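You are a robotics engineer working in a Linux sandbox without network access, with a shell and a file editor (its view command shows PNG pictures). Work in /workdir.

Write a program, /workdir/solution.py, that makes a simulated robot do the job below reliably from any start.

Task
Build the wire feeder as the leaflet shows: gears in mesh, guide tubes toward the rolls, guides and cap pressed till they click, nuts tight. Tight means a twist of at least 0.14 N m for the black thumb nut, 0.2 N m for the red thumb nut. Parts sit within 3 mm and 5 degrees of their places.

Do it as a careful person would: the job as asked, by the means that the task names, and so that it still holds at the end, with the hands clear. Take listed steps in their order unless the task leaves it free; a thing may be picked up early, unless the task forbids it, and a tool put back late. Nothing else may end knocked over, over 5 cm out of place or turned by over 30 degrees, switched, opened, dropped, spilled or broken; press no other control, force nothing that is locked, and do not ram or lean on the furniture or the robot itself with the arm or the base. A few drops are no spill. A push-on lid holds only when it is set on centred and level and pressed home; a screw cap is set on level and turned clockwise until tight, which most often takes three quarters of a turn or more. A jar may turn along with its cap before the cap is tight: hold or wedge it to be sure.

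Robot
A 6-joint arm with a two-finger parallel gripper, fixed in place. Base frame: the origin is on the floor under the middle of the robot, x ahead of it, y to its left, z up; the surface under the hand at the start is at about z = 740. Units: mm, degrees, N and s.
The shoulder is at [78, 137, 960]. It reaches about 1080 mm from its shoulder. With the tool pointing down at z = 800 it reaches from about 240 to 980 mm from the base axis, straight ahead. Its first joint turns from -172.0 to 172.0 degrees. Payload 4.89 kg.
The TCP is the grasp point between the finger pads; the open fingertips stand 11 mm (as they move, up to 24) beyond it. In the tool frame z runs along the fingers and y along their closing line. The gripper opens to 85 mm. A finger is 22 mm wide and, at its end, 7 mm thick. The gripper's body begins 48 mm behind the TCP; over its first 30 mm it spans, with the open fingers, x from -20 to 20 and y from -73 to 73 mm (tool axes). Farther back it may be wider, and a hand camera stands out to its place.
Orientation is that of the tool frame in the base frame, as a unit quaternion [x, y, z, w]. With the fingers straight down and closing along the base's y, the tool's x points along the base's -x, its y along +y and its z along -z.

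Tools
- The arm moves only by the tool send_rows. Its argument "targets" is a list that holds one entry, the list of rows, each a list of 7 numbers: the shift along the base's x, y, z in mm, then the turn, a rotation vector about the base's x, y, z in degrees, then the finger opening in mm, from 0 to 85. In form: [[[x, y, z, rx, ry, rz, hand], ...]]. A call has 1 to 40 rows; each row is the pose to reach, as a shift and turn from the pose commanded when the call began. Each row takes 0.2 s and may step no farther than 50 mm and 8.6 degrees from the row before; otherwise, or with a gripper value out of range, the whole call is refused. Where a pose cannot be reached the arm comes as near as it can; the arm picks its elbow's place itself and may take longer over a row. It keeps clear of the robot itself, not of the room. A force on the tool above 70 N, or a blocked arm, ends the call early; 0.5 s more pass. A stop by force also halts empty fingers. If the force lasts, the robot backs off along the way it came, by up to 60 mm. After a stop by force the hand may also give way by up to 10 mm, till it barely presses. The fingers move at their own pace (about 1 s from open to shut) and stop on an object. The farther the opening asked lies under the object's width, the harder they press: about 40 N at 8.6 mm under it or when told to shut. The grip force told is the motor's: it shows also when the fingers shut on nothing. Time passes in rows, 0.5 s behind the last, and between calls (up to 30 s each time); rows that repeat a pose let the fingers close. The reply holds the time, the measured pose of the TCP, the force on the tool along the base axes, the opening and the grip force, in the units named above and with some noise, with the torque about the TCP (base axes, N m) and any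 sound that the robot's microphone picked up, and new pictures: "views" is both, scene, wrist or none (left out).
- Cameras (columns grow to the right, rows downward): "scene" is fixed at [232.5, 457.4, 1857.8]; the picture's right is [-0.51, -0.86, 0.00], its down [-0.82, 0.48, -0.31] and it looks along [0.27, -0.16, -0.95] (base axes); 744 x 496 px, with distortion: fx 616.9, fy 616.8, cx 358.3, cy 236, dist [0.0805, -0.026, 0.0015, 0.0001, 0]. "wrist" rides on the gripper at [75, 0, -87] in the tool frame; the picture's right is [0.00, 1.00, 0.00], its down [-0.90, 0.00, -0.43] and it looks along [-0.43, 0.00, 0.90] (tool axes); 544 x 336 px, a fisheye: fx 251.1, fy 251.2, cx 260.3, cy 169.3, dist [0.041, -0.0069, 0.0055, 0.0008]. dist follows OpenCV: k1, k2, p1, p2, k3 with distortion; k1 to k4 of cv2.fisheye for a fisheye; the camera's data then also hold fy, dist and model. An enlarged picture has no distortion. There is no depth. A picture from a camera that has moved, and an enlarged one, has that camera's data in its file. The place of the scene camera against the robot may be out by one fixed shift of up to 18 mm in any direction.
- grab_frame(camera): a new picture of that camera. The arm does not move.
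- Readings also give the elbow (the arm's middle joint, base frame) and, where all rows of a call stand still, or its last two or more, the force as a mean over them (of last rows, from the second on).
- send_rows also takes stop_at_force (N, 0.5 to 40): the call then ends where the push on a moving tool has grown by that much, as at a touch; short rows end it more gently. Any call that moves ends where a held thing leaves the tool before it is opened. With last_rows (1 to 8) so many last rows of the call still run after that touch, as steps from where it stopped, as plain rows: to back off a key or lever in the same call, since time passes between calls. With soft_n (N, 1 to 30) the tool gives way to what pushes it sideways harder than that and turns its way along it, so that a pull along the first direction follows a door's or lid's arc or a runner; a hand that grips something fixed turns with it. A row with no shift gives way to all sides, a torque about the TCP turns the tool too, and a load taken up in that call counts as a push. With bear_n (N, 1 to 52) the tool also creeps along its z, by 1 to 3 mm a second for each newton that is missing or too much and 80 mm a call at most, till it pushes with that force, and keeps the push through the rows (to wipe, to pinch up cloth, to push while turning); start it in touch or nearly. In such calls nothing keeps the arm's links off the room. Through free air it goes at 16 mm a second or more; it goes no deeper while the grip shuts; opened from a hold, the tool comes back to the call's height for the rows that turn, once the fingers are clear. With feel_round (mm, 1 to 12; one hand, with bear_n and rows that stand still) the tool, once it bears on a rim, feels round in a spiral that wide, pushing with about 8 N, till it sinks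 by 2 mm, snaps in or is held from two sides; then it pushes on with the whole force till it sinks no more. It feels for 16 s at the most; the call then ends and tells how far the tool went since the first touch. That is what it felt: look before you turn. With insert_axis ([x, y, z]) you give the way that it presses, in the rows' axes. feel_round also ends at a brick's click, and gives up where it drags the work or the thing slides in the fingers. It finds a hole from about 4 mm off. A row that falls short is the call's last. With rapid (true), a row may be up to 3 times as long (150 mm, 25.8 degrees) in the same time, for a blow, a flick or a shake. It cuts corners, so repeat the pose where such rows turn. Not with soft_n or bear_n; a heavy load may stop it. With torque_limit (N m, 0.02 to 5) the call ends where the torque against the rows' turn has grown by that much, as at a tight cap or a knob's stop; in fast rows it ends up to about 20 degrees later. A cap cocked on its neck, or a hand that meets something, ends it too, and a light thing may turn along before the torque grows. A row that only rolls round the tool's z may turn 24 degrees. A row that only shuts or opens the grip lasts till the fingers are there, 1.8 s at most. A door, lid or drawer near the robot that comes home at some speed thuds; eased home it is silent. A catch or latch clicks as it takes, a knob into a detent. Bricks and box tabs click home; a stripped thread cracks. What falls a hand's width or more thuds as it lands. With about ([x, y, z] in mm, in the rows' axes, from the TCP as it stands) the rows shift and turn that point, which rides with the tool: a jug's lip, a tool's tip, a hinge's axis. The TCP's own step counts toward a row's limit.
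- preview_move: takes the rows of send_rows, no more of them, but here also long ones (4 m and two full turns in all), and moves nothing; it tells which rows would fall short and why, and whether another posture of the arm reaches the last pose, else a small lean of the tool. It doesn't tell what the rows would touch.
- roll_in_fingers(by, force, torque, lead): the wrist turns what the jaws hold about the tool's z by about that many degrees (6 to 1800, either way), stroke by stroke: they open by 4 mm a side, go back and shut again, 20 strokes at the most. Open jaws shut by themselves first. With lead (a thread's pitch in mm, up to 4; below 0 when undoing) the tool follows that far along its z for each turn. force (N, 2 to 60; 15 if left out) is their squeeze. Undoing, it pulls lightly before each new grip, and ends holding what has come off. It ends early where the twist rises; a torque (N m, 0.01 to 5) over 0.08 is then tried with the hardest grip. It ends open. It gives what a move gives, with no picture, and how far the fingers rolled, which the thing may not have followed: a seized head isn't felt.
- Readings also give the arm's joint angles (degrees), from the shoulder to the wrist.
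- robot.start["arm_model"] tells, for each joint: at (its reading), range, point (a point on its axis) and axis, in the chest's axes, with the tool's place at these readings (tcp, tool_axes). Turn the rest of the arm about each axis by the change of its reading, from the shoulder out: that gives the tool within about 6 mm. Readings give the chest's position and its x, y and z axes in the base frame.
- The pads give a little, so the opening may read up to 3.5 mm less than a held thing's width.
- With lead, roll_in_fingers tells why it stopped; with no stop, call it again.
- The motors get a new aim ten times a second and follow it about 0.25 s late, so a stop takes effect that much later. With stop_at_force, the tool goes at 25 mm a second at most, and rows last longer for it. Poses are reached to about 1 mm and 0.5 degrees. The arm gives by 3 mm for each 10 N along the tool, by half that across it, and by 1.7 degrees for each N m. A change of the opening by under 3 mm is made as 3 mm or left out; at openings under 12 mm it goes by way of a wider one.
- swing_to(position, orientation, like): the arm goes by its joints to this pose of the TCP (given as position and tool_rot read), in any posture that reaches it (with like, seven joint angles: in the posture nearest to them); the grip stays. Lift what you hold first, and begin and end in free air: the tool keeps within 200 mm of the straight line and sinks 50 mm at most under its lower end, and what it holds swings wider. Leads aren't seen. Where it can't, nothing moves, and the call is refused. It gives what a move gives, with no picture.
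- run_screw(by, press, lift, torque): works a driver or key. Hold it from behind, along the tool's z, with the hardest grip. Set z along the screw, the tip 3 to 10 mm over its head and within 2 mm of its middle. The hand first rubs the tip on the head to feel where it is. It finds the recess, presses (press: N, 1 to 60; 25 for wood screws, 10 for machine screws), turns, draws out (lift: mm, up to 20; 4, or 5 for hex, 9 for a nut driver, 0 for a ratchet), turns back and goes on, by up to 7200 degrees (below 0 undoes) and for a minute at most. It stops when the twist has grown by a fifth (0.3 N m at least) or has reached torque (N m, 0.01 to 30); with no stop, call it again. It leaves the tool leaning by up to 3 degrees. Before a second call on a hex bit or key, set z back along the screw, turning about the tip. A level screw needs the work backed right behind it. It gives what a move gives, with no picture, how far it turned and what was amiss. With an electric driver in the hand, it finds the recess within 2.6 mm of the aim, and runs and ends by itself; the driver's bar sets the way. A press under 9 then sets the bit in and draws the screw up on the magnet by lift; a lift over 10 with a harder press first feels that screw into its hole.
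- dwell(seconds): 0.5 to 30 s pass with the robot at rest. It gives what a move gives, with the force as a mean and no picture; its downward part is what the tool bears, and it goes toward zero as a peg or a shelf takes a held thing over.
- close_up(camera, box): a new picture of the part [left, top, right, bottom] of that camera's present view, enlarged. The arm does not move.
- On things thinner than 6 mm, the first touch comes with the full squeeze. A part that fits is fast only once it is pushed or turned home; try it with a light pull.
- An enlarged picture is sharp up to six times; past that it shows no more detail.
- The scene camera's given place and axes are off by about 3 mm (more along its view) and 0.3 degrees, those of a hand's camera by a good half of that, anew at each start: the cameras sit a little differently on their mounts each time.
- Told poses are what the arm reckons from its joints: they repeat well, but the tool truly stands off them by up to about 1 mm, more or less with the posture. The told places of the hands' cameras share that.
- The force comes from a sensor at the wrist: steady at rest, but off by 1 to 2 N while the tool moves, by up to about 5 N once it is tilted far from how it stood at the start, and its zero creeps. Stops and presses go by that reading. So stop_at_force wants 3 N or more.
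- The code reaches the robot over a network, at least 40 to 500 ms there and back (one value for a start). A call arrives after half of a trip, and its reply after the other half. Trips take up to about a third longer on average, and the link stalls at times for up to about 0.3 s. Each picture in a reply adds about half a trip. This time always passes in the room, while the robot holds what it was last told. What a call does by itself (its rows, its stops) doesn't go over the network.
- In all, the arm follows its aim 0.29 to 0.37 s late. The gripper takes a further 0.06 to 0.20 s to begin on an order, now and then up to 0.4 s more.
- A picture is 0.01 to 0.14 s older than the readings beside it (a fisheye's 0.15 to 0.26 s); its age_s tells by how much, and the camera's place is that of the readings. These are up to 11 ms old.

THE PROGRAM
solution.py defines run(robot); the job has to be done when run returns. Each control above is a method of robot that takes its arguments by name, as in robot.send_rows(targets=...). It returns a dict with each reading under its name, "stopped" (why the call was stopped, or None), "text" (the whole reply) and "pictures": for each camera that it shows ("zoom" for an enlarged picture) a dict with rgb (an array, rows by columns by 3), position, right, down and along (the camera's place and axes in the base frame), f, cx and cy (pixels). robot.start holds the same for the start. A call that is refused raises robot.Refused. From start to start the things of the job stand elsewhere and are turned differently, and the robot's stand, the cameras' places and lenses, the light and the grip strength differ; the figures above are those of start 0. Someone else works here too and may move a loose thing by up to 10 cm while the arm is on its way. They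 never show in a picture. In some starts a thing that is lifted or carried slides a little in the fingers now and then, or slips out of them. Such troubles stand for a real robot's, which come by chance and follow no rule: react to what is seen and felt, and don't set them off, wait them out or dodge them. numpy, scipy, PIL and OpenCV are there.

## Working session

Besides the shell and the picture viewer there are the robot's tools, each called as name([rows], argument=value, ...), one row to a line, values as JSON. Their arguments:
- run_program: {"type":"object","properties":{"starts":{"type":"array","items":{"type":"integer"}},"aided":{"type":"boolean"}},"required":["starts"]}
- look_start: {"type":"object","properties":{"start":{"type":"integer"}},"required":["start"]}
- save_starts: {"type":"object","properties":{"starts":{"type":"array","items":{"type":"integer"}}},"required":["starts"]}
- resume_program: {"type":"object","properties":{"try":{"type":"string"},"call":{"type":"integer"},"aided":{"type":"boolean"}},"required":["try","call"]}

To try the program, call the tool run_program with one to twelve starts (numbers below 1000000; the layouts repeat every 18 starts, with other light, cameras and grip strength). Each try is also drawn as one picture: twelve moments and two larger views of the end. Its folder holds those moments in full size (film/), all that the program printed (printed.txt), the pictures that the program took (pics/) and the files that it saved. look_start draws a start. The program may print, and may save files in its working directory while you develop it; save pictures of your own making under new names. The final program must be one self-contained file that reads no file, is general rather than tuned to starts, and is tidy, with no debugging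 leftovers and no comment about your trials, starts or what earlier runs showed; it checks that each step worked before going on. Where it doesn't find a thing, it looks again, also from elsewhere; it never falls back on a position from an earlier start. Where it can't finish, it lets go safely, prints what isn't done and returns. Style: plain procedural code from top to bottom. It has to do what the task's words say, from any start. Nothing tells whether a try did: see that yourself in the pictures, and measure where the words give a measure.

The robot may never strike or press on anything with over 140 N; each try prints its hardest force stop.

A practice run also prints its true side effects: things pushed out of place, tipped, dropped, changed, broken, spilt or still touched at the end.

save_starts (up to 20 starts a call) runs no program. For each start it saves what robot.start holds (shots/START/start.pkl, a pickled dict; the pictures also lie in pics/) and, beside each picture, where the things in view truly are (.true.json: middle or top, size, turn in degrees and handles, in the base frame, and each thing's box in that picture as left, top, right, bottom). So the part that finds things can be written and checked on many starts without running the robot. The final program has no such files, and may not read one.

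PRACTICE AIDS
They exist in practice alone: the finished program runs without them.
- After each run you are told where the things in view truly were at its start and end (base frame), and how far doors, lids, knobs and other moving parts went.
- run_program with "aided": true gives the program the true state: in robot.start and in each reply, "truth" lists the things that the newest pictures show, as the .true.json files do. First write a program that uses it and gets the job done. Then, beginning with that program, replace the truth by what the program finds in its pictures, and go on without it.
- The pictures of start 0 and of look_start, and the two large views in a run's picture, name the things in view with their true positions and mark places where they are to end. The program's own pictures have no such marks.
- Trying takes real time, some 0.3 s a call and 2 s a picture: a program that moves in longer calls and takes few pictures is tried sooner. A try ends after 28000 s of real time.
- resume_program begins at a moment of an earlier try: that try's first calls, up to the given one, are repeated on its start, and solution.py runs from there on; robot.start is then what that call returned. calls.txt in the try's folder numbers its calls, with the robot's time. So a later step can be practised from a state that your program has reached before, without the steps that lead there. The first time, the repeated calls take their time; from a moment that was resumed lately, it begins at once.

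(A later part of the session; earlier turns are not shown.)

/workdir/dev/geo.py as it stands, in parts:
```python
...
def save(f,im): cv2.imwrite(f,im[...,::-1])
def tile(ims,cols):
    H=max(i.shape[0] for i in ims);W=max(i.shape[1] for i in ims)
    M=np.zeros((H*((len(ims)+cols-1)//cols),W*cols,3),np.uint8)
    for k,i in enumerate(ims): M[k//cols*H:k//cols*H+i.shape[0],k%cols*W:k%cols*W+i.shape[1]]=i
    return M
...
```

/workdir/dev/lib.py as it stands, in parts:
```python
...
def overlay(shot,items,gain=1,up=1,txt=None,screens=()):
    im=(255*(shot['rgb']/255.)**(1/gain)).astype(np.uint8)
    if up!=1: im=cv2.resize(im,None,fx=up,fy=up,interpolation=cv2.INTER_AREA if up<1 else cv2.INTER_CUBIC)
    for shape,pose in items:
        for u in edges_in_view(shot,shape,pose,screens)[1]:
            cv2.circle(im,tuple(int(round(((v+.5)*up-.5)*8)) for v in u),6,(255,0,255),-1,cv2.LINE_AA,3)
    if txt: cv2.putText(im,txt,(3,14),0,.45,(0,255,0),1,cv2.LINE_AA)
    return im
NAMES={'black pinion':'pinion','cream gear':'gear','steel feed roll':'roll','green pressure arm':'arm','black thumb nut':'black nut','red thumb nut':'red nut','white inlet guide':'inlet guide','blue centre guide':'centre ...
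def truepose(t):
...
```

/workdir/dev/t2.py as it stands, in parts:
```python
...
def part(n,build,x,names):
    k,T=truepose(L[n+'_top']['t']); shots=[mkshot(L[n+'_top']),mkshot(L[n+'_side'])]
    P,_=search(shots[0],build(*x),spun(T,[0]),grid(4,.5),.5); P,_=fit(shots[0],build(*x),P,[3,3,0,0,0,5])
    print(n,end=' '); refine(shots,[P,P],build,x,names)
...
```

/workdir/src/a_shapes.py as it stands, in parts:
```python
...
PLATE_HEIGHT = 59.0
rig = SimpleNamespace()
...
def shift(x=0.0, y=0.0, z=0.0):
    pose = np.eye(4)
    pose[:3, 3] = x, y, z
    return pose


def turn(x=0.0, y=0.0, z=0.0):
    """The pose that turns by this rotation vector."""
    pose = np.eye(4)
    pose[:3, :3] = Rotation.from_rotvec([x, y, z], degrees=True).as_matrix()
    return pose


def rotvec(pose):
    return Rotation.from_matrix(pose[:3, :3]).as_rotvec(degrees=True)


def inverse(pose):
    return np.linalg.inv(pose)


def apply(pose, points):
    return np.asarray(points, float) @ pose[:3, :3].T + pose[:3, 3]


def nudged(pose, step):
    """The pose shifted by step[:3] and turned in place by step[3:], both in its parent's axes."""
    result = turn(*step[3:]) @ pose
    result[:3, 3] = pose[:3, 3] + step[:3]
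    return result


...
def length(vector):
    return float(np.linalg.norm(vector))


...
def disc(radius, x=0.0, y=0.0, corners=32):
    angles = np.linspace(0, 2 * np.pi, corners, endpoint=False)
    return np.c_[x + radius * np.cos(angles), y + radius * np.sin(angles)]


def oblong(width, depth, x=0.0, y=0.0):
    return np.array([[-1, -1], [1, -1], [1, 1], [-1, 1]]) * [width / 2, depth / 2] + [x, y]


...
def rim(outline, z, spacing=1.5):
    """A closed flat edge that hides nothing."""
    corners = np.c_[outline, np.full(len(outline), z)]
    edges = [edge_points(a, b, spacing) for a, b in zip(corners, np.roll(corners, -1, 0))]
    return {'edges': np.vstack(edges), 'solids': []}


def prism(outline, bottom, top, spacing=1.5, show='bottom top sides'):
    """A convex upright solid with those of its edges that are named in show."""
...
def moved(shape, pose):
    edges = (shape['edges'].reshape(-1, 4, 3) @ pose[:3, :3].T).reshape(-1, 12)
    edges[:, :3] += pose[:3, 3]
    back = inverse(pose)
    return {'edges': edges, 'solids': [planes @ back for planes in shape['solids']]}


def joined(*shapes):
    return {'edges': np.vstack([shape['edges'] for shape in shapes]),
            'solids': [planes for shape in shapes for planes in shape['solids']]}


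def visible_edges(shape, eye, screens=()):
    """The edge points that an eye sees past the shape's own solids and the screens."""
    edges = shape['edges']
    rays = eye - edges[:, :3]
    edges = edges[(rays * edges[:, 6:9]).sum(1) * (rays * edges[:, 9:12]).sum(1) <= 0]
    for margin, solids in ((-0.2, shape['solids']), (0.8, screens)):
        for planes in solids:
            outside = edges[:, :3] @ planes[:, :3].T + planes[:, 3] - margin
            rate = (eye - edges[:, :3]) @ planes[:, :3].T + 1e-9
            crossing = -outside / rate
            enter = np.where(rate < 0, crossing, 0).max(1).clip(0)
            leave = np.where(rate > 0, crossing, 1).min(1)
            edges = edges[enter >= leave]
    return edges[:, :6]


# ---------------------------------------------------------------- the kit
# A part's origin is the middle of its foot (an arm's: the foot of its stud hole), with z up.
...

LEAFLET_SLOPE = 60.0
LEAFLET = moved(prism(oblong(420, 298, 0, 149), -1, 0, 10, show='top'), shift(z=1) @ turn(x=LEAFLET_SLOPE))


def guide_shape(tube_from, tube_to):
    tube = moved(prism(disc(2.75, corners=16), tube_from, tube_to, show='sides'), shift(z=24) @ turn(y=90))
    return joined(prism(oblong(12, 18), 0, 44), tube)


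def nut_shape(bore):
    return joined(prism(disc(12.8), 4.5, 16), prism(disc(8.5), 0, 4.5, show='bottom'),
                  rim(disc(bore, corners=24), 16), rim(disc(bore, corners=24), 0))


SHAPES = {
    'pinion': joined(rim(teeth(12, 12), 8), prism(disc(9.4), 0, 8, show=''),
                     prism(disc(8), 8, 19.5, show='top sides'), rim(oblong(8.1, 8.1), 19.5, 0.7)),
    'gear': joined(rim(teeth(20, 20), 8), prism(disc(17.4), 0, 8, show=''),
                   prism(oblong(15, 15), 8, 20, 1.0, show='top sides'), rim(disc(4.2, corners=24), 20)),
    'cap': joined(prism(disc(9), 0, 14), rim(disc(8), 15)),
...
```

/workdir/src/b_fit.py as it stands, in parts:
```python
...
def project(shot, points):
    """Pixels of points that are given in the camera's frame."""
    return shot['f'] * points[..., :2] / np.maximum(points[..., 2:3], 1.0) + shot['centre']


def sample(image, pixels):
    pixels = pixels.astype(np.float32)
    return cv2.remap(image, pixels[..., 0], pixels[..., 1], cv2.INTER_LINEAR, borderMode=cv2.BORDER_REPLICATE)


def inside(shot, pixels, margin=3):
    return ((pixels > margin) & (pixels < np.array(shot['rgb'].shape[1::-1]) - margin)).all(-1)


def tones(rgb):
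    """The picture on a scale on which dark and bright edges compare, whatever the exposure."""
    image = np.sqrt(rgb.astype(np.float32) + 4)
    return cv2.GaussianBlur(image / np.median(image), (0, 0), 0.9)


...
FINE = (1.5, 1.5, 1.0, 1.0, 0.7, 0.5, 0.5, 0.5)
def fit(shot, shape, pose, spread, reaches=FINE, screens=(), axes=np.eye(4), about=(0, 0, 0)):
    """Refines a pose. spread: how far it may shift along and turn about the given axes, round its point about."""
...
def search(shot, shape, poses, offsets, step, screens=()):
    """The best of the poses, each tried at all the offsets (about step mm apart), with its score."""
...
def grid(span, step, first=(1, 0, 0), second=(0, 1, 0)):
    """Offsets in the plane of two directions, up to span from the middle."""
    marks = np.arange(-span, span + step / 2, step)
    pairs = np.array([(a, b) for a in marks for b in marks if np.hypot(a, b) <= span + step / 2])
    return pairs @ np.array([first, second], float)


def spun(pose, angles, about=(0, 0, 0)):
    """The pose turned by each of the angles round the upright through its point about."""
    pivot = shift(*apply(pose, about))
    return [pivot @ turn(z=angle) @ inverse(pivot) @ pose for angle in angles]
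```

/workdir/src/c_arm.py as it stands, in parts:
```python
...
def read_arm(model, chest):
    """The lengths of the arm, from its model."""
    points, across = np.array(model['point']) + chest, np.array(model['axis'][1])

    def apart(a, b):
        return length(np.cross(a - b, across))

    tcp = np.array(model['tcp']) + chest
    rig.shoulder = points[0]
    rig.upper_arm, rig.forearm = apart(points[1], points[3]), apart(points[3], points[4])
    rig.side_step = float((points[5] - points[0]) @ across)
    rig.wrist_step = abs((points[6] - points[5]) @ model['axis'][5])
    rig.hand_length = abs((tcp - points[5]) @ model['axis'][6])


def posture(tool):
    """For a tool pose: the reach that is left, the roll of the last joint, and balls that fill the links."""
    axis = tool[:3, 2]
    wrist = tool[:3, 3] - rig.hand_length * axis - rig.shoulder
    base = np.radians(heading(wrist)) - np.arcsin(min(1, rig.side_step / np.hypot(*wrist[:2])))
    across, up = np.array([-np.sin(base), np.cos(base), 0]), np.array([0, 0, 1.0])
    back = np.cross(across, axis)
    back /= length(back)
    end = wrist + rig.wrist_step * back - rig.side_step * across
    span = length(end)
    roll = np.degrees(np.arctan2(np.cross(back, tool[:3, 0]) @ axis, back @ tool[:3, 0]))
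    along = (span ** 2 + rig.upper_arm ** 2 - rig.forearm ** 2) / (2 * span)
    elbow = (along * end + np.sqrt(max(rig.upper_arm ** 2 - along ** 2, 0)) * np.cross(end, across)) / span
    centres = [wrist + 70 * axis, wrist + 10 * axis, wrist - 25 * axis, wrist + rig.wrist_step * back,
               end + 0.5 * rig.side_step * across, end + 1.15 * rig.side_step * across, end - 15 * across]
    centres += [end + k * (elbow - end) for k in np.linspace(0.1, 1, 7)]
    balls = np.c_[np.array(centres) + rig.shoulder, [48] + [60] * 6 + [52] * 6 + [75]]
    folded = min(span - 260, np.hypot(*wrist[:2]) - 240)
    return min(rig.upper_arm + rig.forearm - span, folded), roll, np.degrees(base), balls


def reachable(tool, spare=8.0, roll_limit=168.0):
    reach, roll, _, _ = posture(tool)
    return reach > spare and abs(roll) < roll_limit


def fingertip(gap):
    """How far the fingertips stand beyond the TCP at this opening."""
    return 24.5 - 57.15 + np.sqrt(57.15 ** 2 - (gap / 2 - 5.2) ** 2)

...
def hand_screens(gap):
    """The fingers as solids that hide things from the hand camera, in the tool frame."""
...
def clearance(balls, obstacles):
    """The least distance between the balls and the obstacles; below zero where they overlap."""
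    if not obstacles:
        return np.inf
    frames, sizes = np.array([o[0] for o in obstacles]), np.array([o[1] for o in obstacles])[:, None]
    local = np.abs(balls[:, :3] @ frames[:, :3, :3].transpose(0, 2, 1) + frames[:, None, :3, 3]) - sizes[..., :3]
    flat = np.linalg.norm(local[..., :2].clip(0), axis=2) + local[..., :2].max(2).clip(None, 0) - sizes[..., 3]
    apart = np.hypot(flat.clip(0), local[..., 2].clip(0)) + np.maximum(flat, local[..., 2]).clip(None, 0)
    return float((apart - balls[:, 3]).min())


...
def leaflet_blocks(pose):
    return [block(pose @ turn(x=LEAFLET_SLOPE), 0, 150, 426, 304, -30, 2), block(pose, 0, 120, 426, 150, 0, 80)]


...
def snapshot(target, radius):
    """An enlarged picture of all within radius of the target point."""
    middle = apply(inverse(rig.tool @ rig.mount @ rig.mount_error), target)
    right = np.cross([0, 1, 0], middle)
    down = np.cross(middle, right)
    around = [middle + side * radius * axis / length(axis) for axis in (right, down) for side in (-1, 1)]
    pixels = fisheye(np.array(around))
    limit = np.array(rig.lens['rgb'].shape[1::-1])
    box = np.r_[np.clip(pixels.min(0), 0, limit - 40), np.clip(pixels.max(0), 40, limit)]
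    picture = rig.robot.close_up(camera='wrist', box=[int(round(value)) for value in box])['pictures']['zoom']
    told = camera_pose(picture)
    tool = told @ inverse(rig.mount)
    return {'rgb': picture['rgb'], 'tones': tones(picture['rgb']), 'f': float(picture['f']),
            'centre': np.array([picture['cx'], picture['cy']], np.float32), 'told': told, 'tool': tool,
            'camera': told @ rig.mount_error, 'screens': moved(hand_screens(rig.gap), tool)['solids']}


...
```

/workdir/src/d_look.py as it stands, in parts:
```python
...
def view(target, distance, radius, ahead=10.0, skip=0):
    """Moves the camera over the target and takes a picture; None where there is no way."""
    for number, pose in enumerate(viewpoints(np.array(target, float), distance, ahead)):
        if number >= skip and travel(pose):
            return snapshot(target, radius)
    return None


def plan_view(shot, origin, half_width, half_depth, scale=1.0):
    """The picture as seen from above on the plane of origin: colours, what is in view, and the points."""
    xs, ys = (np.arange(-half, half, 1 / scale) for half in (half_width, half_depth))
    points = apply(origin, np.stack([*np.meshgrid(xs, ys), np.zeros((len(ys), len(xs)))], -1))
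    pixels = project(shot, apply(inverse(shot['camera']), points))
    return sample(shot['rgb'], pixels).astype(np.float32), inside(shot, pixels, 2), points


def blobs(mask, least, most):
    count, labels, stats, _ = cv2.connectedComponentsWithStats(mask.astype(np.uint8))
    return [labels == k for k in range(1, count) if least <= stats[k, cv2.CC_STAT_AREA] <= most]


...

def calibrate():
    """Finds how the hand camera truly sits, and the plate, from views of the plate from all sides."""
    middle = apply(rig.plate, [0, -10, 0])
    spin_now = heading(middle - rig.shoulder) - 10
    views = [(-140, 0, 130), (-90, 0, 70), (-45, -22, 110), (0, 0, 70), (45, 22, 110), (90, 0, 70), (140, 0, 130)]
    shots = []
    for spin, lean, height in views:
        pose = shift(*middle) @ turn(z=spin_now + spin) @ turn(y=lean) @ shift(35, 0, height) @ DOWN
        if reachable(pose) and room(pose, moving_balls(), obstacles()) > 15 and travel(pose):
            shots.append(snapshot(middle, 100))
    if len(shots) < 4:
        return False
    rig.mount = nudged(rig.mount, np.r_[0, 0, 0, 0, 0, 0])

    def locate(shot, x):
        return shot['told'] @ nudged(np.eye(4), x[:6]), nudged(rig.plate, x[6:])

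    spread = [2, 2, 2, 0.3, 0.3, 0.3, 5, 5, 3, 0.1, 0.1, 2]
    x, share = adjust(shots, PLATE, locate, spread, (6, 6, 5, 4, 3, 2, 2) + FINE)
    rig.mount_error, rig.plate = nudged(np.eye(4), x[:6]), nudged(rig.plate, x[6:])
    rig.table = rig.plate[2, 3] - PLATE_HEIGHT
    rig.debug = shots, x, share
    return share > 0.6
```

```bash
cd /workdir && python3 - <<'E'
import re
s=open('src/a_shapes.py').read()
old=s[s.index("def visible_edges"):s.index("# ---------------------------------------------------------------- the kit")]
new='''def unhidden(points, eye, solids, margin):
    """Which of the points an eye sees past the solids, when these are grown by the margin."""
    seen = np.ones(len(points), bool)
    for planes in solids:
        outside = points @ planes[:, :3].T + planes[:, 3] - margin
        rate = (eye - points) @ planes[:, :3].T + 1e-9
        crossing = -outside / rate
        seen &= np.where(rate < 0, crossing, 0).max(1).clip(0) >= np.where(rate > 0, crossing, 1).min(1)
    return seen


def visible_edges(shape, eye, screens=()):
    """The edge points that an eye sees past the shape's own solids and the screens."""
    edges = shape['edges']
    rays = eye - edges[:, :3]
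    edges = edges[(rays * edges[:, 6:9]).sum(1) * (rays * edges[:, 9:12]).sum(1) <= 0]
    edges = edges[unhidden(edges[:, :3], eye, shape['solids'], -0.2)]
    return edges[unhidden(edges[:, :3], eye, screens, 0.8), :6]


'''
s=s.replace(old,new)
s=s.replace('''

LEAFLET_SLOPE = 60.0''','''BODY = joined(prism(oblong(200, 155), -PLATE_HEIGHT, 0, show=''), prism(oblong(48, 46, 123, 35), -52, -5, show=''),
              prism(oblong(110, 116, 0, 2), 0, 38, show=''), prism(oblong(170, 20, 0, -12.5), 0, 38, show=''))

LEAFLET_SLOPE = 60.0''')
s=s.replace('''LEAFLET = moved(prism(oblong(420, 298, 0, 149), -1, 0, 10, show='top'), shift(z=1) @ turn(x=LEAFLET_SLOPE))''',
'''LEAFLET = joined(moved(prism(oblong(420, 298, 0, 149), -1, 0, 10, show='top'), shift(z=1) @ turn(x=LEAFLET_SLOPE)),
                 prism(oblong(420, 200, 0, 150), 0, 1, show=''))''')
open('src/a_shapes.py','w').write(s)
s=open('src/d_look.py').read()
s=s.replace("    rig.mount = nudged(rig.mount, np.r_[0, 0, 0, 0, 0, 0])\n","").replace("    rig.debug = shots, x, share\n","").replace("spread = [2, 2, 2, 0.3","spread = [2, 2, 3, 0.3")
s=s.replace('''def calibrate():''','''def find_leaflet():
    """Finds the leaflet that stands behind the feeder, so that the arm can keep clear of it."""
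    foot = rig.plate @ shift(0, 200, -PLATE_HEIGHT)
    offsets = np.array([(x, y, 0) for x in range(-220, 221, 4) for y in range(-80, 81, 4)]) @ foot[:3, :3].T
    for aside in (0, 100, -100):
        shot = view(apply(foot, [aside, -10, 30]), 480, 300, ahead=22)
        if shot is not None:
            pose, _ = search(shot, LEAFLET, spun(foot, range(-24, 25, 2)), offsets, 4)
            pose, share = fit(shot, LEAFLET, pose, [8, 8, 0, 0, 0, 3], (6, 6, 4, 3, 3, 2, 2))
            if share > 0.5:
                rig.leaflet = pose
                return True
    return False


def calibrate():''')
open('src/d_look.py','w').write(s)
E
cat >> dev/lib.py <<'E'
def truth(s):
    T={}
    for f in glob.glob(f'/workdir/shots/{s%18}/pics/*.true.json'):
        for t in json.load(open(f))['things']:
            if t['name'] in NAMES: T[(t['name'],tuple(t['centre']))]=truepose(t)
    return list(T.values())
def load(run):
    L=pickle.load(open(run+'/log.pkl','rb'))
    for s in L['leaf']+L['survey']:
        s['tones']=tones(s['rgb']); s['camera']=s['told']@L['err']
    rig.plate=L['plate']; rig.table=rig.plate[2,3]-59; rig.loose=[]; rig.fitted=[]; rig.held=None; rig.leaflet=None
    return L
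SURV=['runs/009_start9','runs/009_start3','runs/010_start19','runs/010_start25','runs/010_start30','runs/010_start33']
E
cat > dev/t3.py <<'E'
from lib import *
ims=[];C={}
for run in SURV:
    L=load(run); shot=L['leaf'][0]
    foot = rig.plate @ shift(0, 200, -PLATE_HEIGHT)
    offsets = np.array([(x, y, 0) for x in range(-220, 221, 4) for y in range(-80, 81, 4)]) @ foot[:3, :3].T
    t=time.time()
    pose, sc = search(shot, LEAFLET, spun(foot, range(-24, 25, 2)), offsets, 4)
    pose, share = fit(shot, LEAFLET, pose, [8, 8, 0, 0, 0, 3], (6, 6, 4, 3, 3, 2, 2))
    r=inverse(rig.plate)@pose
    print(run,round(sc,2),round(share,2),r[:3,3],rotvec(r),round(time.time()-t,2))
    ims.append(overlay(shot,[(LEAFLET,pose)],up=.75))
    for s in L['survey']:
        for k,T in truth(int(run.split('start')[1])):
            p={'gear':[[13,0,8],[-13,0,8],[0,13,8]],'roll':[[14,0,12],[-14,0,12],[0,14,12]],'arm':[[9,10,21.5],[-9,10,21.5],[9,-8,21.5]],'cap':[[0,0,15]],'pinion':[[0,6,19],[6,0,19]]}.get(k,[[0,9,10],[0,9,35]] if 'guide' in k else [[8,0,16],[-8,0,16],[0,8,16]])
            P=apply(T,p); u=project(s,apply(inverse(s['camera']),P))
            if not inside(s,u,30).all() or not unhidden(P,s['camera'][:3,3],s['screens']+moved(BODY,rig.plate)['solids'],8).all(): continue
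            c=np.median(sample(s['rgb'],u[None])[0],0)
            ring=apply(shift(*T[:2,3],740),np.c_[disc(50),np.zeros(32)]); bg=np.median(sample(s['rgb'],project(s,apply(inverse(s['camera']),ring))[None])[0],0)
            l=np.log((c+8)/(bg+8)); C.setdefault(k,[]).append([l[1],l[0]-l[1],l[2]-l[1]])
for k,v in C.items(): v=np.array(v); print(k,len(v),np.percentile(v,[0,15,50,85,100],axis=0).T.tolist().__repr__() and np.percentile(v,[0,15,50,85,100],axis=0).T.round(2).tolist())
save('pics/v.png',tile(ims,3))
E
python3 dev/t3.py
```

```text
runs/009_start9 0.48 0.71 [-50.38 197.22 -59.  ] [-0.   -0.   -3.84] 0.38
runs/009_start3 0.52 0.84 [-74.91 207.36 -59.  ] [-0.   -0.   -2.96] 0.29
runs/010_start19 0.53 0.74 [ 22.6  173.98 -59.  ] [-0.    0.    1.32] 0.32
runs/010_start25 0.52 0.76 [-53.95 168.96 -59.  ] [ 0.    0.   -9.15] 0.33
runs/010_start30 0.52 0.77 [-51.51 195.03 -59.  ] [ 0.01  0.   -8.17] 0.3
runs/010_start33 0.51 0.81 [ 63.17 188.05 -59.  ] [0.   0.   0.01] 0.31
inlet guide 7 [[0.58, 0.6, 0.62, 0.65, 0.65], [0.02, 0.03, 0.03, 0.04, 0.04], [-0.05, -0.05, -0.04, -0.04, -0.03]]
centre guide 8 [[-0.42, -0.42, -0.38, -0.32, -0.32], [-0.6, -0.53, -0.5, -0.45, -0.41], [0.58, 0.6, 0.62, 0.63, 0.64]]
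outlet guide 8 [[-0.52, -0.38, 0.04, 0.2, 0.31], [0.11, 0.14, 0.15, 0.16, 0.17], [-0.57, -0.56, -0.51, -0.45, -0.42]]
cap 9 [[0.31, 0.33, 0.34, 0.39, 0.43], [0.21, 0.21, 0.22, 0.24, 0.25], [-1.43, -1.43, -1.34, -1.28, -1.19]]
pinion 9 [[-1.4, -1.29, -1.2, -1.02, -0.61], [0.0, 0.02, 0.02, 0.05, 0.06], [-0.01, -0.01, 0.01, 0.02, 0.02]]
roll 14 [[-0.14, -0.08, 0.05, 0.26, 0.32], [0.02, 0.02, 0.03, 0.04, 0.05], [-0.08, -0.08, -0.06, -0.03, -0.01]]
gear 15 [[0.27, 0.29, 0.36, 0.42, 0.6], [0.06, 0.07, 0.08, 0.08, 0.09], [-0.2, -0.2, -0.18, -0.17, -0.16]]
red nut 18 [[-0.7, -0.68, -0.64, -0.52, -0.49], [0.92, 0.93, 1.04, 1.1, 1.12], [-0.1, -0.09, -0.07, -0.06, -0.05]]
black nut 14 [[-0.92, -0.91, -0.79, -0.67, -0.59], [-0.01, 0.01, 0.03, 0.04, 0.05], [-0.06, -0.03, -0.01, 0.01, 0.01]]
arm 16 [[-0.18, -0.16, -0.14, -0.05, 0.05], [-0.04, -0.03, -0.02, -0.0, 0.01], [-0.26, -0.25, -0.22, -0.18, -0.14]]
```

View /workdir/pics/v.png

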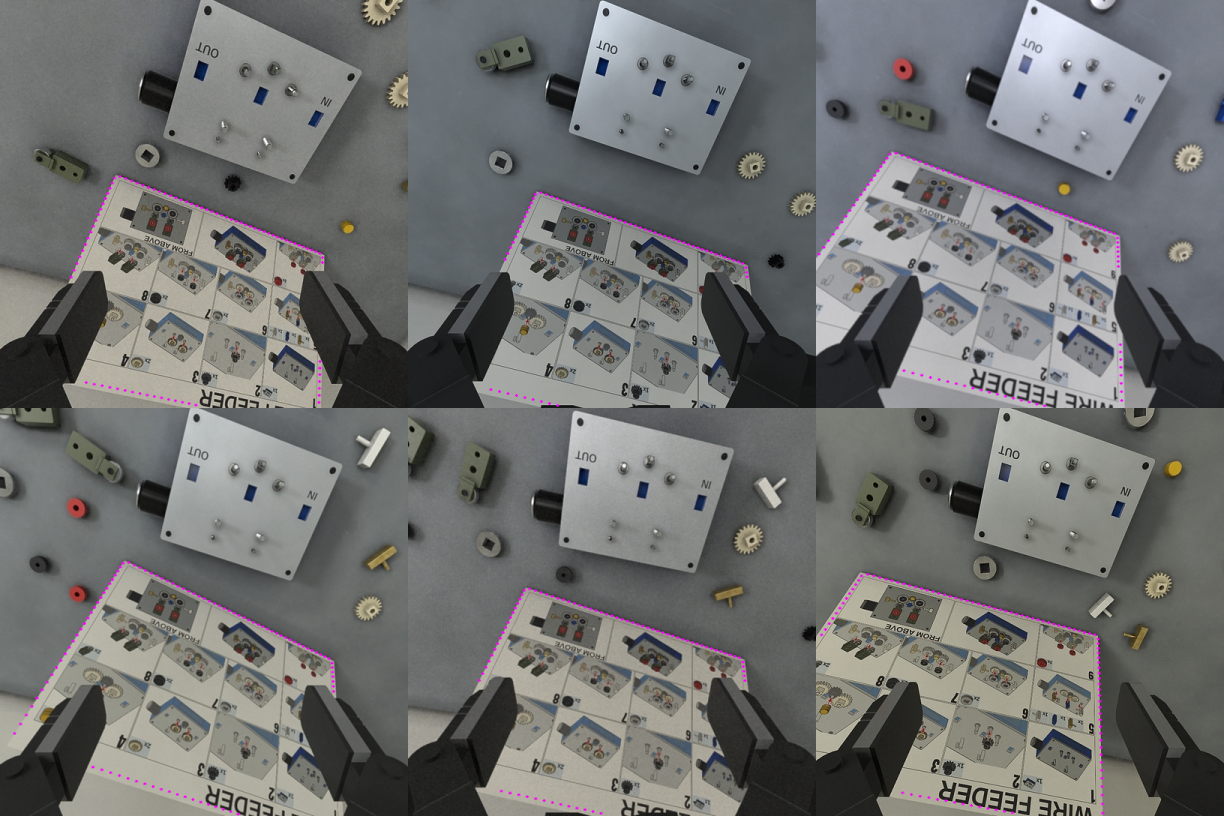

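```bash
cd /workdir && sed -i 's/oblong(420, 298, 0, 149)/oblong(420, 304, 0, 152)/' src/a_shapes.py && sed -i 's/block(pose @ turn(x=LEAFLET_SLOPE), 0, 150, 426, 304, -30, 2)/block(pose @ turn(x=LEAFLET_SLOPE), 0, 154, 426, 312, -30, 2)/' src/c_arm.py && python3 - <<'E'
s=open('src/a_shapes.py').read()
old=s[s.index("def guide_shape"):s.index("def nut_shape")]
new='''def guide_shape(tube_from, tube_to, show='bottom top sides'):
    tube = moved(prism(disc(2.75, corners=16), tube_from, tube_to, 0.7, 'sides'), shift(z=24) @ turn(y=90))
    return joined(prism(oblong(12, 18), 0, 44, show=show), tube)


'''
s=s.replace(old,new)
s+='''
# Poses that give nearly the same picture, and the detail that tells them apart.
END_FOR_END = [np.eye(4), shift(z=44) @ turn(x=180)]
TWINS = {
    'pinion': (rim(oblong(8.1, 8.1), 19.5, 0.7), [turn(z=angle) for angle in range(0, 90, 30)]),
    'gear': (prism(oblong(15, 15), 8, 20, 1.0), [turn(z=angle) for angle in range(0, 90, 18)]),
    'inlet guide': (guide_shape(6, 27, ''), END_FOR_END),
    'centre guide': (guide_shape(-10, 10, ''), END_FOR_END),
    'outlet guide': (guide_shape(6, 27, ''), END_FOR_END),
}

# After how many degrees round its z a part looks the same again; 0 for a round one.
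PERIODS = {'pinion': 90, 'gear': 90, 'cap': 0, 'inlet guide': 360, 'centre guide': 180, 'outlet guide': 360,
           'roll': 90, 'black nut': 0, 'red nut': 0, 'arm': 360}

MIDDLES = {'pinion': (0, 0, 10), 'gear': (0, 0, 10), 'cap': (0, 0, 7.5), 'inlet guide': (0, 0, 22),
           'centre guide': (0, 0, 22), 'outlet guide': (0, 0, 22), 'roll': (0, 0, 6), 'black nut': (0, 0, 8),
           'red nut': (0, 0, 8), 'arm': (0, -8, 13)}

# Logarithmic ranges, against the table, of lightness, of red over green and of blue over green.
TINTS = {
    'pinion': ((-4, -0.5), (-0.2, 0.2), (-0.15, 0.2)),
    'gear': ((0.1, 2), (0.03, 0.2), (-0.33, -0.12)),
    'cap': ((-0.6, 2), (0.05, 0.5), (-4, -0.9)),
    'inlet guide': ((0.35, 2), (-0.1, 0.1), (-0.11, 0.1)),
    'centre guide': ((-2, 1), (-2, -0.22), (0.3, 2)),
    'outlet guide': ((-1.2, 1), (0.07, 0.35), (-0.85, -0.33)),
    'roll': ((-4, -0.22), (-0.1, 0.15), (-0.25, 0.1)),
    'black nut': ((-4, -0.4), (-0.2, 0.2), (-0.15, 0.2)),
    'red nut': ((-2, 1), (0.5, 3), (-0.6, 0.3)),
    'arm': ((-1, 0.25), (-0.15, 0.04), (-0.45, -0.11)),
}
'''
open('src/a_shapes.py','w').write(s)
E
cat > src/e_survey.py <<'E'


# ---------------------------------------------------------------- finding the loose parts

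def middle_of(part):
    return apply(part.pose, MIDDLES[part.kind])


def resting(kind, attitude, point, yaw=0.0):
    """The pose of a part that lies on the table in that attitude, with its middle over the point."""
    pose = turn(z=yaw) @ attitude @ shift(*np.negative(MIDDLES[kind]))
    lowest = min(apply(pose, SHAPES[kind]['edges'][:, :3])[:, 2].min(), pose[2, 3])
    return shift(point[0], point[1], rig.table - lowest) @ pose


def attitudes(kind):
    """The ways in which a part may lie, each with the yaws to try."""
    upright = np.eye(4), np.arange(0, PERIODS[kind] or 1, 4.5)
    return [upright, (turn(x=90), range(0, 360, 6))] if 'guide' in kind else [upright]


def settle(shot, kind, pose):
    """Refines the pose of a part on the table; also gives the share of its edges that the picture confirms."""
    spread = [2, 2, 0, 0, 0, 4 if PERIODS[kind] else 0]
    pose, share = fit(shot, SHAPES[kind], pose, spread, about=MIDDLES[kind])
    if kind in TWINS:
        detail, twins = TWINS[kind]
        pose, _ = search(shot, detail, [pose @ twin for twin in twins], np.zeros((1, 3)), 1.0)
        pose, share = fit(shot, SHAPES[kind], pose, spread, FINE[3:], about=MIDDLES[kind])
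    return pose, share


def recognise(shot, kind, point):
    """The part of that kind that best explains the picture round the point."""
    poses = [resting(kind, attitude, point, yaw) for attitude, yaws in attitudes(kind) for yaw in yaws]
    pose, score = search(shot, SHAPES[kind], poses, grid(13.5, 1.5), 1.5)
    pose, share = settle(shot, kind, pose)
    return SimpleNamespace(kind=kind, pose=pose, score=score, share=share)


def table_in_view(shot, points, margin):
    """Which of the points lie over the table and in plain view, by that margin in mm."""
    x, y, _ = apply(inverse(rig.plate), points).T
    local = apply(inverse(shot['camera']), points)
    screens = shot['screens'] + moved(BODY, rig.plate)['solids'] + moved(LEAFLET, rig.leaflet)['solids']
    seen = (np.abs(x) < 600) & (y > -312) & (y < 440)
    seen &= inside(shot, project(shot, local), 2 + margin * shot['f'] / local[:, 2:].clip(50))
    seen[seen] = unhidden(points[seen], shot['camera'][:3, 3], screens, margin + 2)
    return seen


def notice(shot):
    """Brings the list of loose parts up to date with a picture."""
    origin = shift(*shot['target'][:2], rig.table + 12)
    image, _, points = plan_view(shot, origin, 1.4 * shot['radius'], 1.4 * shot['radius'])
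    seen = table_in_view(shot, points.reshape(-1, 3), 0).reshape(image.shape[:2])
    if seen.sum() < 1000:
        return
    image[~seen] = np.median(image[seen], 0)
    ground = cv2.medianBlur(image.astype(np.uint8), 111)
    red, green, blue = np.log((cv2.GaussianBlur(image, (0, 0), 1) + 8) / (ground + 8.0)).transpose(2, 0, 1)
    tint = np.dstack([green, red - green, blue - green])
    found = []
    for kind, ranges in TINTS.items():
        low, high = np.transpose(ranges)
        mask = (seen & (tint > low).all(2) & (tint < high).all(2)).astype(np.uint8)
        mask = cv2.morphologyEx(cv2.morphologyEx(mask, cv2.MORPH_OPEN, np.ones((3, 3))), cv2.MORPH_CLOSE, np.ones((7, 7)))
        found += [recognise(shot, kind, points[blob].mean(0)) for blob in blobs(mask, 50 if kind == 'roll' else 150, 6000)]
    rig.found = found
E
python3 - <<'E'
s=open('/workdir/src/c_arm.py').read()
s=s.replace("""'camera': told @ rig.mount_error, 'screens': moved(hand_screens(rig.gap), tool)['solids']}""","""'camera': told @ rig.mount_error, 'screens': moved(hand_screens(rig.gap), tool)['solids'],
            'target': np.array(target), 'radius': radius}""")
open('/workdir/src/c_arm.py','w').write(s)
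E
cat > dev/t4.py <<'E'
from lib import *
R={}
for run in SURV:
    L=load(run); shot=L['leaf'][0]
    foot = rig.plate @ shift(0, 200, -PLATE_HEIGHT)
    offsets = np.array([(x, y, 0) for x in range(-220, 221, 4) for y in range(-80, 81, 4)]) @ foot[:3, :3].T
    pose, sc = search(shot, LEAFLET, spun(foot, range(-24, 25, 2)), offsets, 4)
    rig.leaflet, share = fit(shot, LEAFLET, pose, [8, 8, 0, 0, 0, 3], (6, 6, 4, 3, 3, 2, 2))
    TT=[SimpleNamespace(kind=k,pose=T) for k,T in truth(int(run.split('start')[1]))]
    t=time.time(); got=set()
    for n,s in enumerate(L['survey']):
        s['radius']=230; notice(s)
        for p in rig.found:
            d=[length((middle_of(p)-middle_of(q))[:2]) for q in TT]; i=int(np.argmin(d)); q=TT[i]
            vis=table_in_view(s,middle_of(p)[None],15)[0]
            if not vis: continue
            lab='ok' if d[i]<4 and q.kind==p.kind else ('on '+q.kind if d[i]<30 else 'none')
            if lab=='ok': got.add(i)
            R.setdefault((p.kind,lab),[]).append((round(p.score,2),round(p.share,2)))
    print(run,len(TT),[q.kind for i,q in enumerate(TT) if i not in got],round(time.time()-t,1))
for k in sorted(R):
    v=sorted(R[k],key=lambda a:a[0]+a[1]); print(k,len(v),v[:4] if k[1]=='ok' else v[-3:])
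E
python3 dev/t4.py
```

```text
runs/009_start9 15 ['arm'] 31.3
runs/009_start3 15 ['arm'] 33.8
runs/010_start19 15 [] 33.2
runs/010_start25 15 ['inlet guide', 'outlet guide'] 30.9
runs/010_start30 15 [] 38.3
runs/010_start33 15 [] 37.0
('arm', 'ok') 17 [(0.38, 0.65), (0.42, 0.72), (0.4, 0.74), (0.43, 0.75)]
('arm', 'on arm') 2 [(0.27, 0.48), (0.48, 0.9)]
('black nut', 'none') 5 [(0.19, 0.43), (0.19, 0.46), (0.29, 0.51)]
('black nut', 'ok') 16 [(0.49, 0.75), (0.47, 0.85), (0.52, 0.82), (0.49, 0.85)]
('black nut', 'on arm') 11 [(0.27, 0.34), (0.28, 0.5), (0.31, 0.51)]
('black nut', 'on centre guide') 3 [(0.19, 0.32), (0.19, 0.39), (0.25, 0.39)]
('black nut', 'on gear') 2 [(0.27, 0.47), (0.24, 0.51)]
('black nut', 'on inlet guide') 1 [(0.29, 0.48)]
('black nut', 'on outlet guide') 4 [(0.21, 0.38), (0.25, 0.34), (0.25, 0.35)]
('black nut', 'on pinion') 9 [(0.37, 0.68), (0.45, 0.61), (0.43, 0.65)]
('black nut', 'on red nut') 1 [(0.32, 0.38)]
('black nut', 'on roll') 28 [(0.37, 0.59), (0.41, 0.63), (0.41, 0.67)]
('cap', 'ok') 9 [(0.65, 0.72), (0.65, 0.81), (0.64, 0.82), (0.61, 0.87)]
('centre guide', 'ok') 8 [(0.43, 0.8), (0.43, 0.85), (0.5, 0.85), (0.5, 0.9)]
('gear', 'ok') 19 [(0.31, 0.72), (0.37, 0.76), (0.31, 0.83), (0.32, 0.85)]
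('gear', 'on gear') 2 [(0.35, 0.86), (0.4, 0.87)]
('inlet guide', 'none') 1 [(0.32, 0.58)]
('inlet guide', 'ok') 6 [(0.7, 0.82), (0.64, 0.94), (0.64, 0.98), (0.67, 1.0)]
('inlet guide', 'on roll') 2 [(0.31, 0.41), (0.31, 0.42)]
('outlet guide', 'ok') 5 [(0.48, 0.64), (0.54, 0.73), (0.42, 1.0), (0.46, 0.97)]
('outlet guide', 'on outlet guide') 2 [(0.49, 0.68), (0.52, 0.87)]
('pinion', 'none') 4 [(0.17, 0.36), (0.21, 0.34), (0.28, 0.39)]
('pinion', 'ok') 9 [(0.3, 0.48), (0.26, 0.76), (0.35, 0.68), (0.35, 0.68)]
('pinion', 'on arm') 5 [(0.17, 0.39), (0.17, 0.41), (0.23, 0.41)]
('pinion', 'on black nut') 15 [(0.21, 0.4), (0.22, 0.44), (0.25, 0.44)]
('pinion', 'on centre guide') 2 [(0.18, 0.27), (0.18, 0.32)]
('pinion', 'on outlet guide') 2 [(0.21, 0.36), (0.25, 0.4)]
('pinion', 'on roll') 22 [(0.29, 0.45), (0.32, 0.49), (0.29, 0.56)]
('red nut', 'ok') 15 [(0.6, 0.84), (0.57, 0.91), (0.62, 0.91), (0.67, 0.88)]
('roll', 'none') 2 [(0.14, 0.23), (0.25, 0.37)]
('roll', 'ok') 23 [(0.32, 0.47), (0.35, 0.93), (0.54, 0.81), (0.45, 0.9)]
('roll', 'on arm') 32 [(0.3, 0.58), (0.37, 0.55), (0.37, 0.56)]
('roll', 'on black nut') 15 [(0.39, 0.53), (0.4, 0.52), (0.37, 0.6)]
('roll', 'on cap') 5 [(0.23, 0.28), (0.25, 0.43), (0.27, 0.43)]
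('roll', 'on centre guide') 10 [(0.25, 0.42), (0.26, 0.41), (0.24, 0.47)]
('roll', 'on gear') 21 [(0.32, 0.55), (0.28, 0.62), (0.3, 0.63)]
('roll', 'on inlet guide') 11 [(0.23, 0.42), (0.29, 0.42), (0.26, 0.54)]
('roll', 'on outlet guide') 7 [(0.22, 0.38), (0.24, 0.41), (0.23, 0.46)]
('roll', 'on pinion') 8 [(0.29, 0.45), (0.31, 0.44), (0.31, 0.47)]
('roll', 'on red nut') 14 [(0.39, 0.49), (0.38, 0.55), (0.38, 0.6)]
('roll', 'on roll') 11 [(0.35, 0.61), (0.41, 0.91), (0.53, 0.91)]
```

```bash
cd /workdir && python3 - <<'E'
s=open('src/e_survey.py').read()
old=s[s.index("def notice"):]
new='''def apart(a, b):
    return length((a - b)[:2])


def parts_in(shot):
    """The parts on the table that a picture shows: each patch of a part's tint is matched against its shape."""
    image, _, points = plan_view(shot, shift(*shot['target'][:2], rig.table + 12), *[1.4 * shot['radius']] * 2)
    seen = table_in_view(shot, points.reshape(-1, 3), 0).reshape(image.shape[:2])
    if seen.sum() < 1000:
        return []
    image[~seen] = np.median(image[seen], 0)
    ground = cv2.medianBlur(image.astype(np.uint8), 111)
    red, green, blue = np.log((cv2.GaussianBlur(image, (0, 0), 1) + 8) / (ground + 8.0)).transpose(2, 0, 1)
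    tint = np.dstack([green, red - green, blue - green])
    found = []
    for kind, ranges in TINTS.items():
        low, high = np.transpose(ranges)
        mask = (seen & (tint > low).all(2) & (tint < high).all(2)).astype(np.uint8)
        mask = cv2.morphologyEx(cv2.morphologyEx(mask, cv2.MORPH_OPEN, np.ones((3, 3))), cv2.MORPH_CLOSE, np.ones((7, 7)))
        for blob in blobs(mask, 50 if kind == 'roll' else 150, 6000):
            point = points[blob].mean(0)
            if not any(other.share > 0.8 and apart(point, middle_of(other)) < 22 for other in found):
                found.append(recognise(shot, kind, point))
    best = []
    for part in sorted(found, key=lambda part: -part.share):
        if part.share > 0.55 and all(apart(middle_of(part), middle_of(other)) > 24 for other in best):
            best.append(part)
    return best


def notice(shot):
    """Brings the list of loose parts up to date with a picture."""
    def well_seen(part):
        point = middle_of(part)
        return apart(point, shot['target']) < 1.4 * shot['radius'] - 25 and table_in_view(shot, point[None], 18)[0]

    rig.loose = [part for part in rig.loose if not well_seen(part)]
    for part in parts_in(shot):
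        others = [other for other in rig.loose if apart(middle_of(part), middle_of(other)) > 24]
        if well_seen(part) or len(others) == len(rig.loose):
            rig.loose = others + [part]
'''
s=s.replace(old,new)
open('src/e_survey.py','w').write(s)
s=open('src/a_shapes.py').read()
i=s.index("TINTS = {")
s=s[:i]+'''TINTS = {
    'cap': ((-0.6, 2), (0.05, 0.5), (-4, -0.9)),
    'red nut': ((-2, 1), (0.5, 3), (-0.6, 0.3)),
    'centre guide': ((-2, 1), (-2, -0.22), (0.3, 2)),
    'outlet guide': ((-1.2, 1), (0.07, 0.35), (-0.85, -0.33)),
    'gear': ((0.1, 2), (0.03, 0.2), (-0.33, -0.12)),
    'inlet guide': ((0.35, 2), (-0.1, 0.1), (-0.11, 0.1)),
    'arm': ((-1, 0.25), (-0.15, 0.04), (-0.45, -0.11)),
    'pinion': ((-4, -0.5), (-0.2, 0.2), (-0.15, 0.2)),
    'black nut': ((-4, -0.4), (-0.2, 0.2), (-0.15, 0.2)),
    'roll': ((-4, -0.22), (-0.1, 0.15), (-0.25, 0.1)),
}
'''
open('src/a_shapes.py','w').write(s)
s=open('src/c_arm.py').read()
s=s.replace("def apart(a, b):","def offset(a, b):").replace("apart(points[1], points[3]), apart(points[3], points[4])","offset(points[1], points[3]), offset(points[3], points[4])")
s=s.replace("    apart = np.hypot(flat","    gaps = np.hypot(flat").replace("float((apart - balls","float((gaps - balls")
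open('src/c_arm.py','w').write(s)
E
cat >> dev/lib.py <<'E'
def crop(s,items,at,r=45,size=200,txt=None,gain=1.3):
    c=apply(inverse(s['camera']),at); u=project(s,c); k=size/(2*r*s['f']/c[2])
    M=np.array([[k,0,size/2-k*u[0]],[0,k,size/2-k*u[1]]])
    d=dict(s,rgb=cv2.warpAffine(s['rgb'],M,(size,size),flags=cv2.INTER_CUBIC),f=s['f']*k,centre=(M@np.r_[s['centre'],1]).astype(np.float32))
    return overlay(d,items,gain,txt=txt)
E
cat > dev/t4.py <<'E'
from lib import *
ims=[]
for run in SURV:
    L=load(run); shot=L['leaf'][0]
    foot = rig.plate @ shift(0, 200, -PLATE_HEIGHT)
    offsets = np.array([(x, y, 0) for x in range(-220, 221, 4) for y in range(-80, 81, 4)]) @ foot[:3, :3].T
    pose, sc = search(shot, LEAFLET, spun(foot, range(-24, 25, 2)), offsets, 4)
    rig.leaflet, share = fit(shot, LEAFLET, pose, [8, 8, 0, 0, 0, 3], (6, 6, 4, 3, 3, 2, 2))
    TT=[SimpleNamespace(kind=k,pose=T) for k,T in truth(int(run.split('start')[1]))]
    t=time.time(); got=set()
    for n,s in enumerate(L['survey']):
        s['radius']=230; notice(s)
        for p in rig.loose:
            if not hasattr(p,'shot'): p.shot=s
    for p in rig.loose:
        d=[length((middle_of(p)-middle_of(q))[:2]) for q in TT]; i=int(np.argmin(d)); q=TT[i]
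        if d[i]<3 and q.kind==p.kind: got.add(i)
        else: ims.append(crop(p.shot,[(SHAPES[p.kind],p.pose)],middle_of(p),txt='%s %.2f %.0f %s'%(p.kind[:8],p.share,d[i],run[-2:])))
    print(run,len(rig.loose),[(q.kind,apply(inverse(rig.plate),middle_of(q)).round()) for i,q in enumerate(TT) if i not in got],round(time.time()-t,1))
save('pics/v.png',tile(ims,6))
E
python3 dev/t4.py
```

```text
runs/009_start9 16 [] 27.6
runs/009_start3 16 [('gear', array([-197.,   42.,  -48.])), ('arm', array([213.,  15., -45.])), ('red nut', array([242., -96., -50.])), ('outlet guide', array([-322.,  -46.,  -49.]))] 27.9
runs/010_start19 15 [] 24.8
runs/010_start25 15 [('outlet guide', array([-235.,    7.,  -49.]))] 24.4
runs/010_start30 15 [('inlet guide', array([-182.,  -48.,  -49.])), ('outlet guide', array([-179.,  103.,  -49.]))] 28.3
runs/010_start33 16 [] 31.3
```

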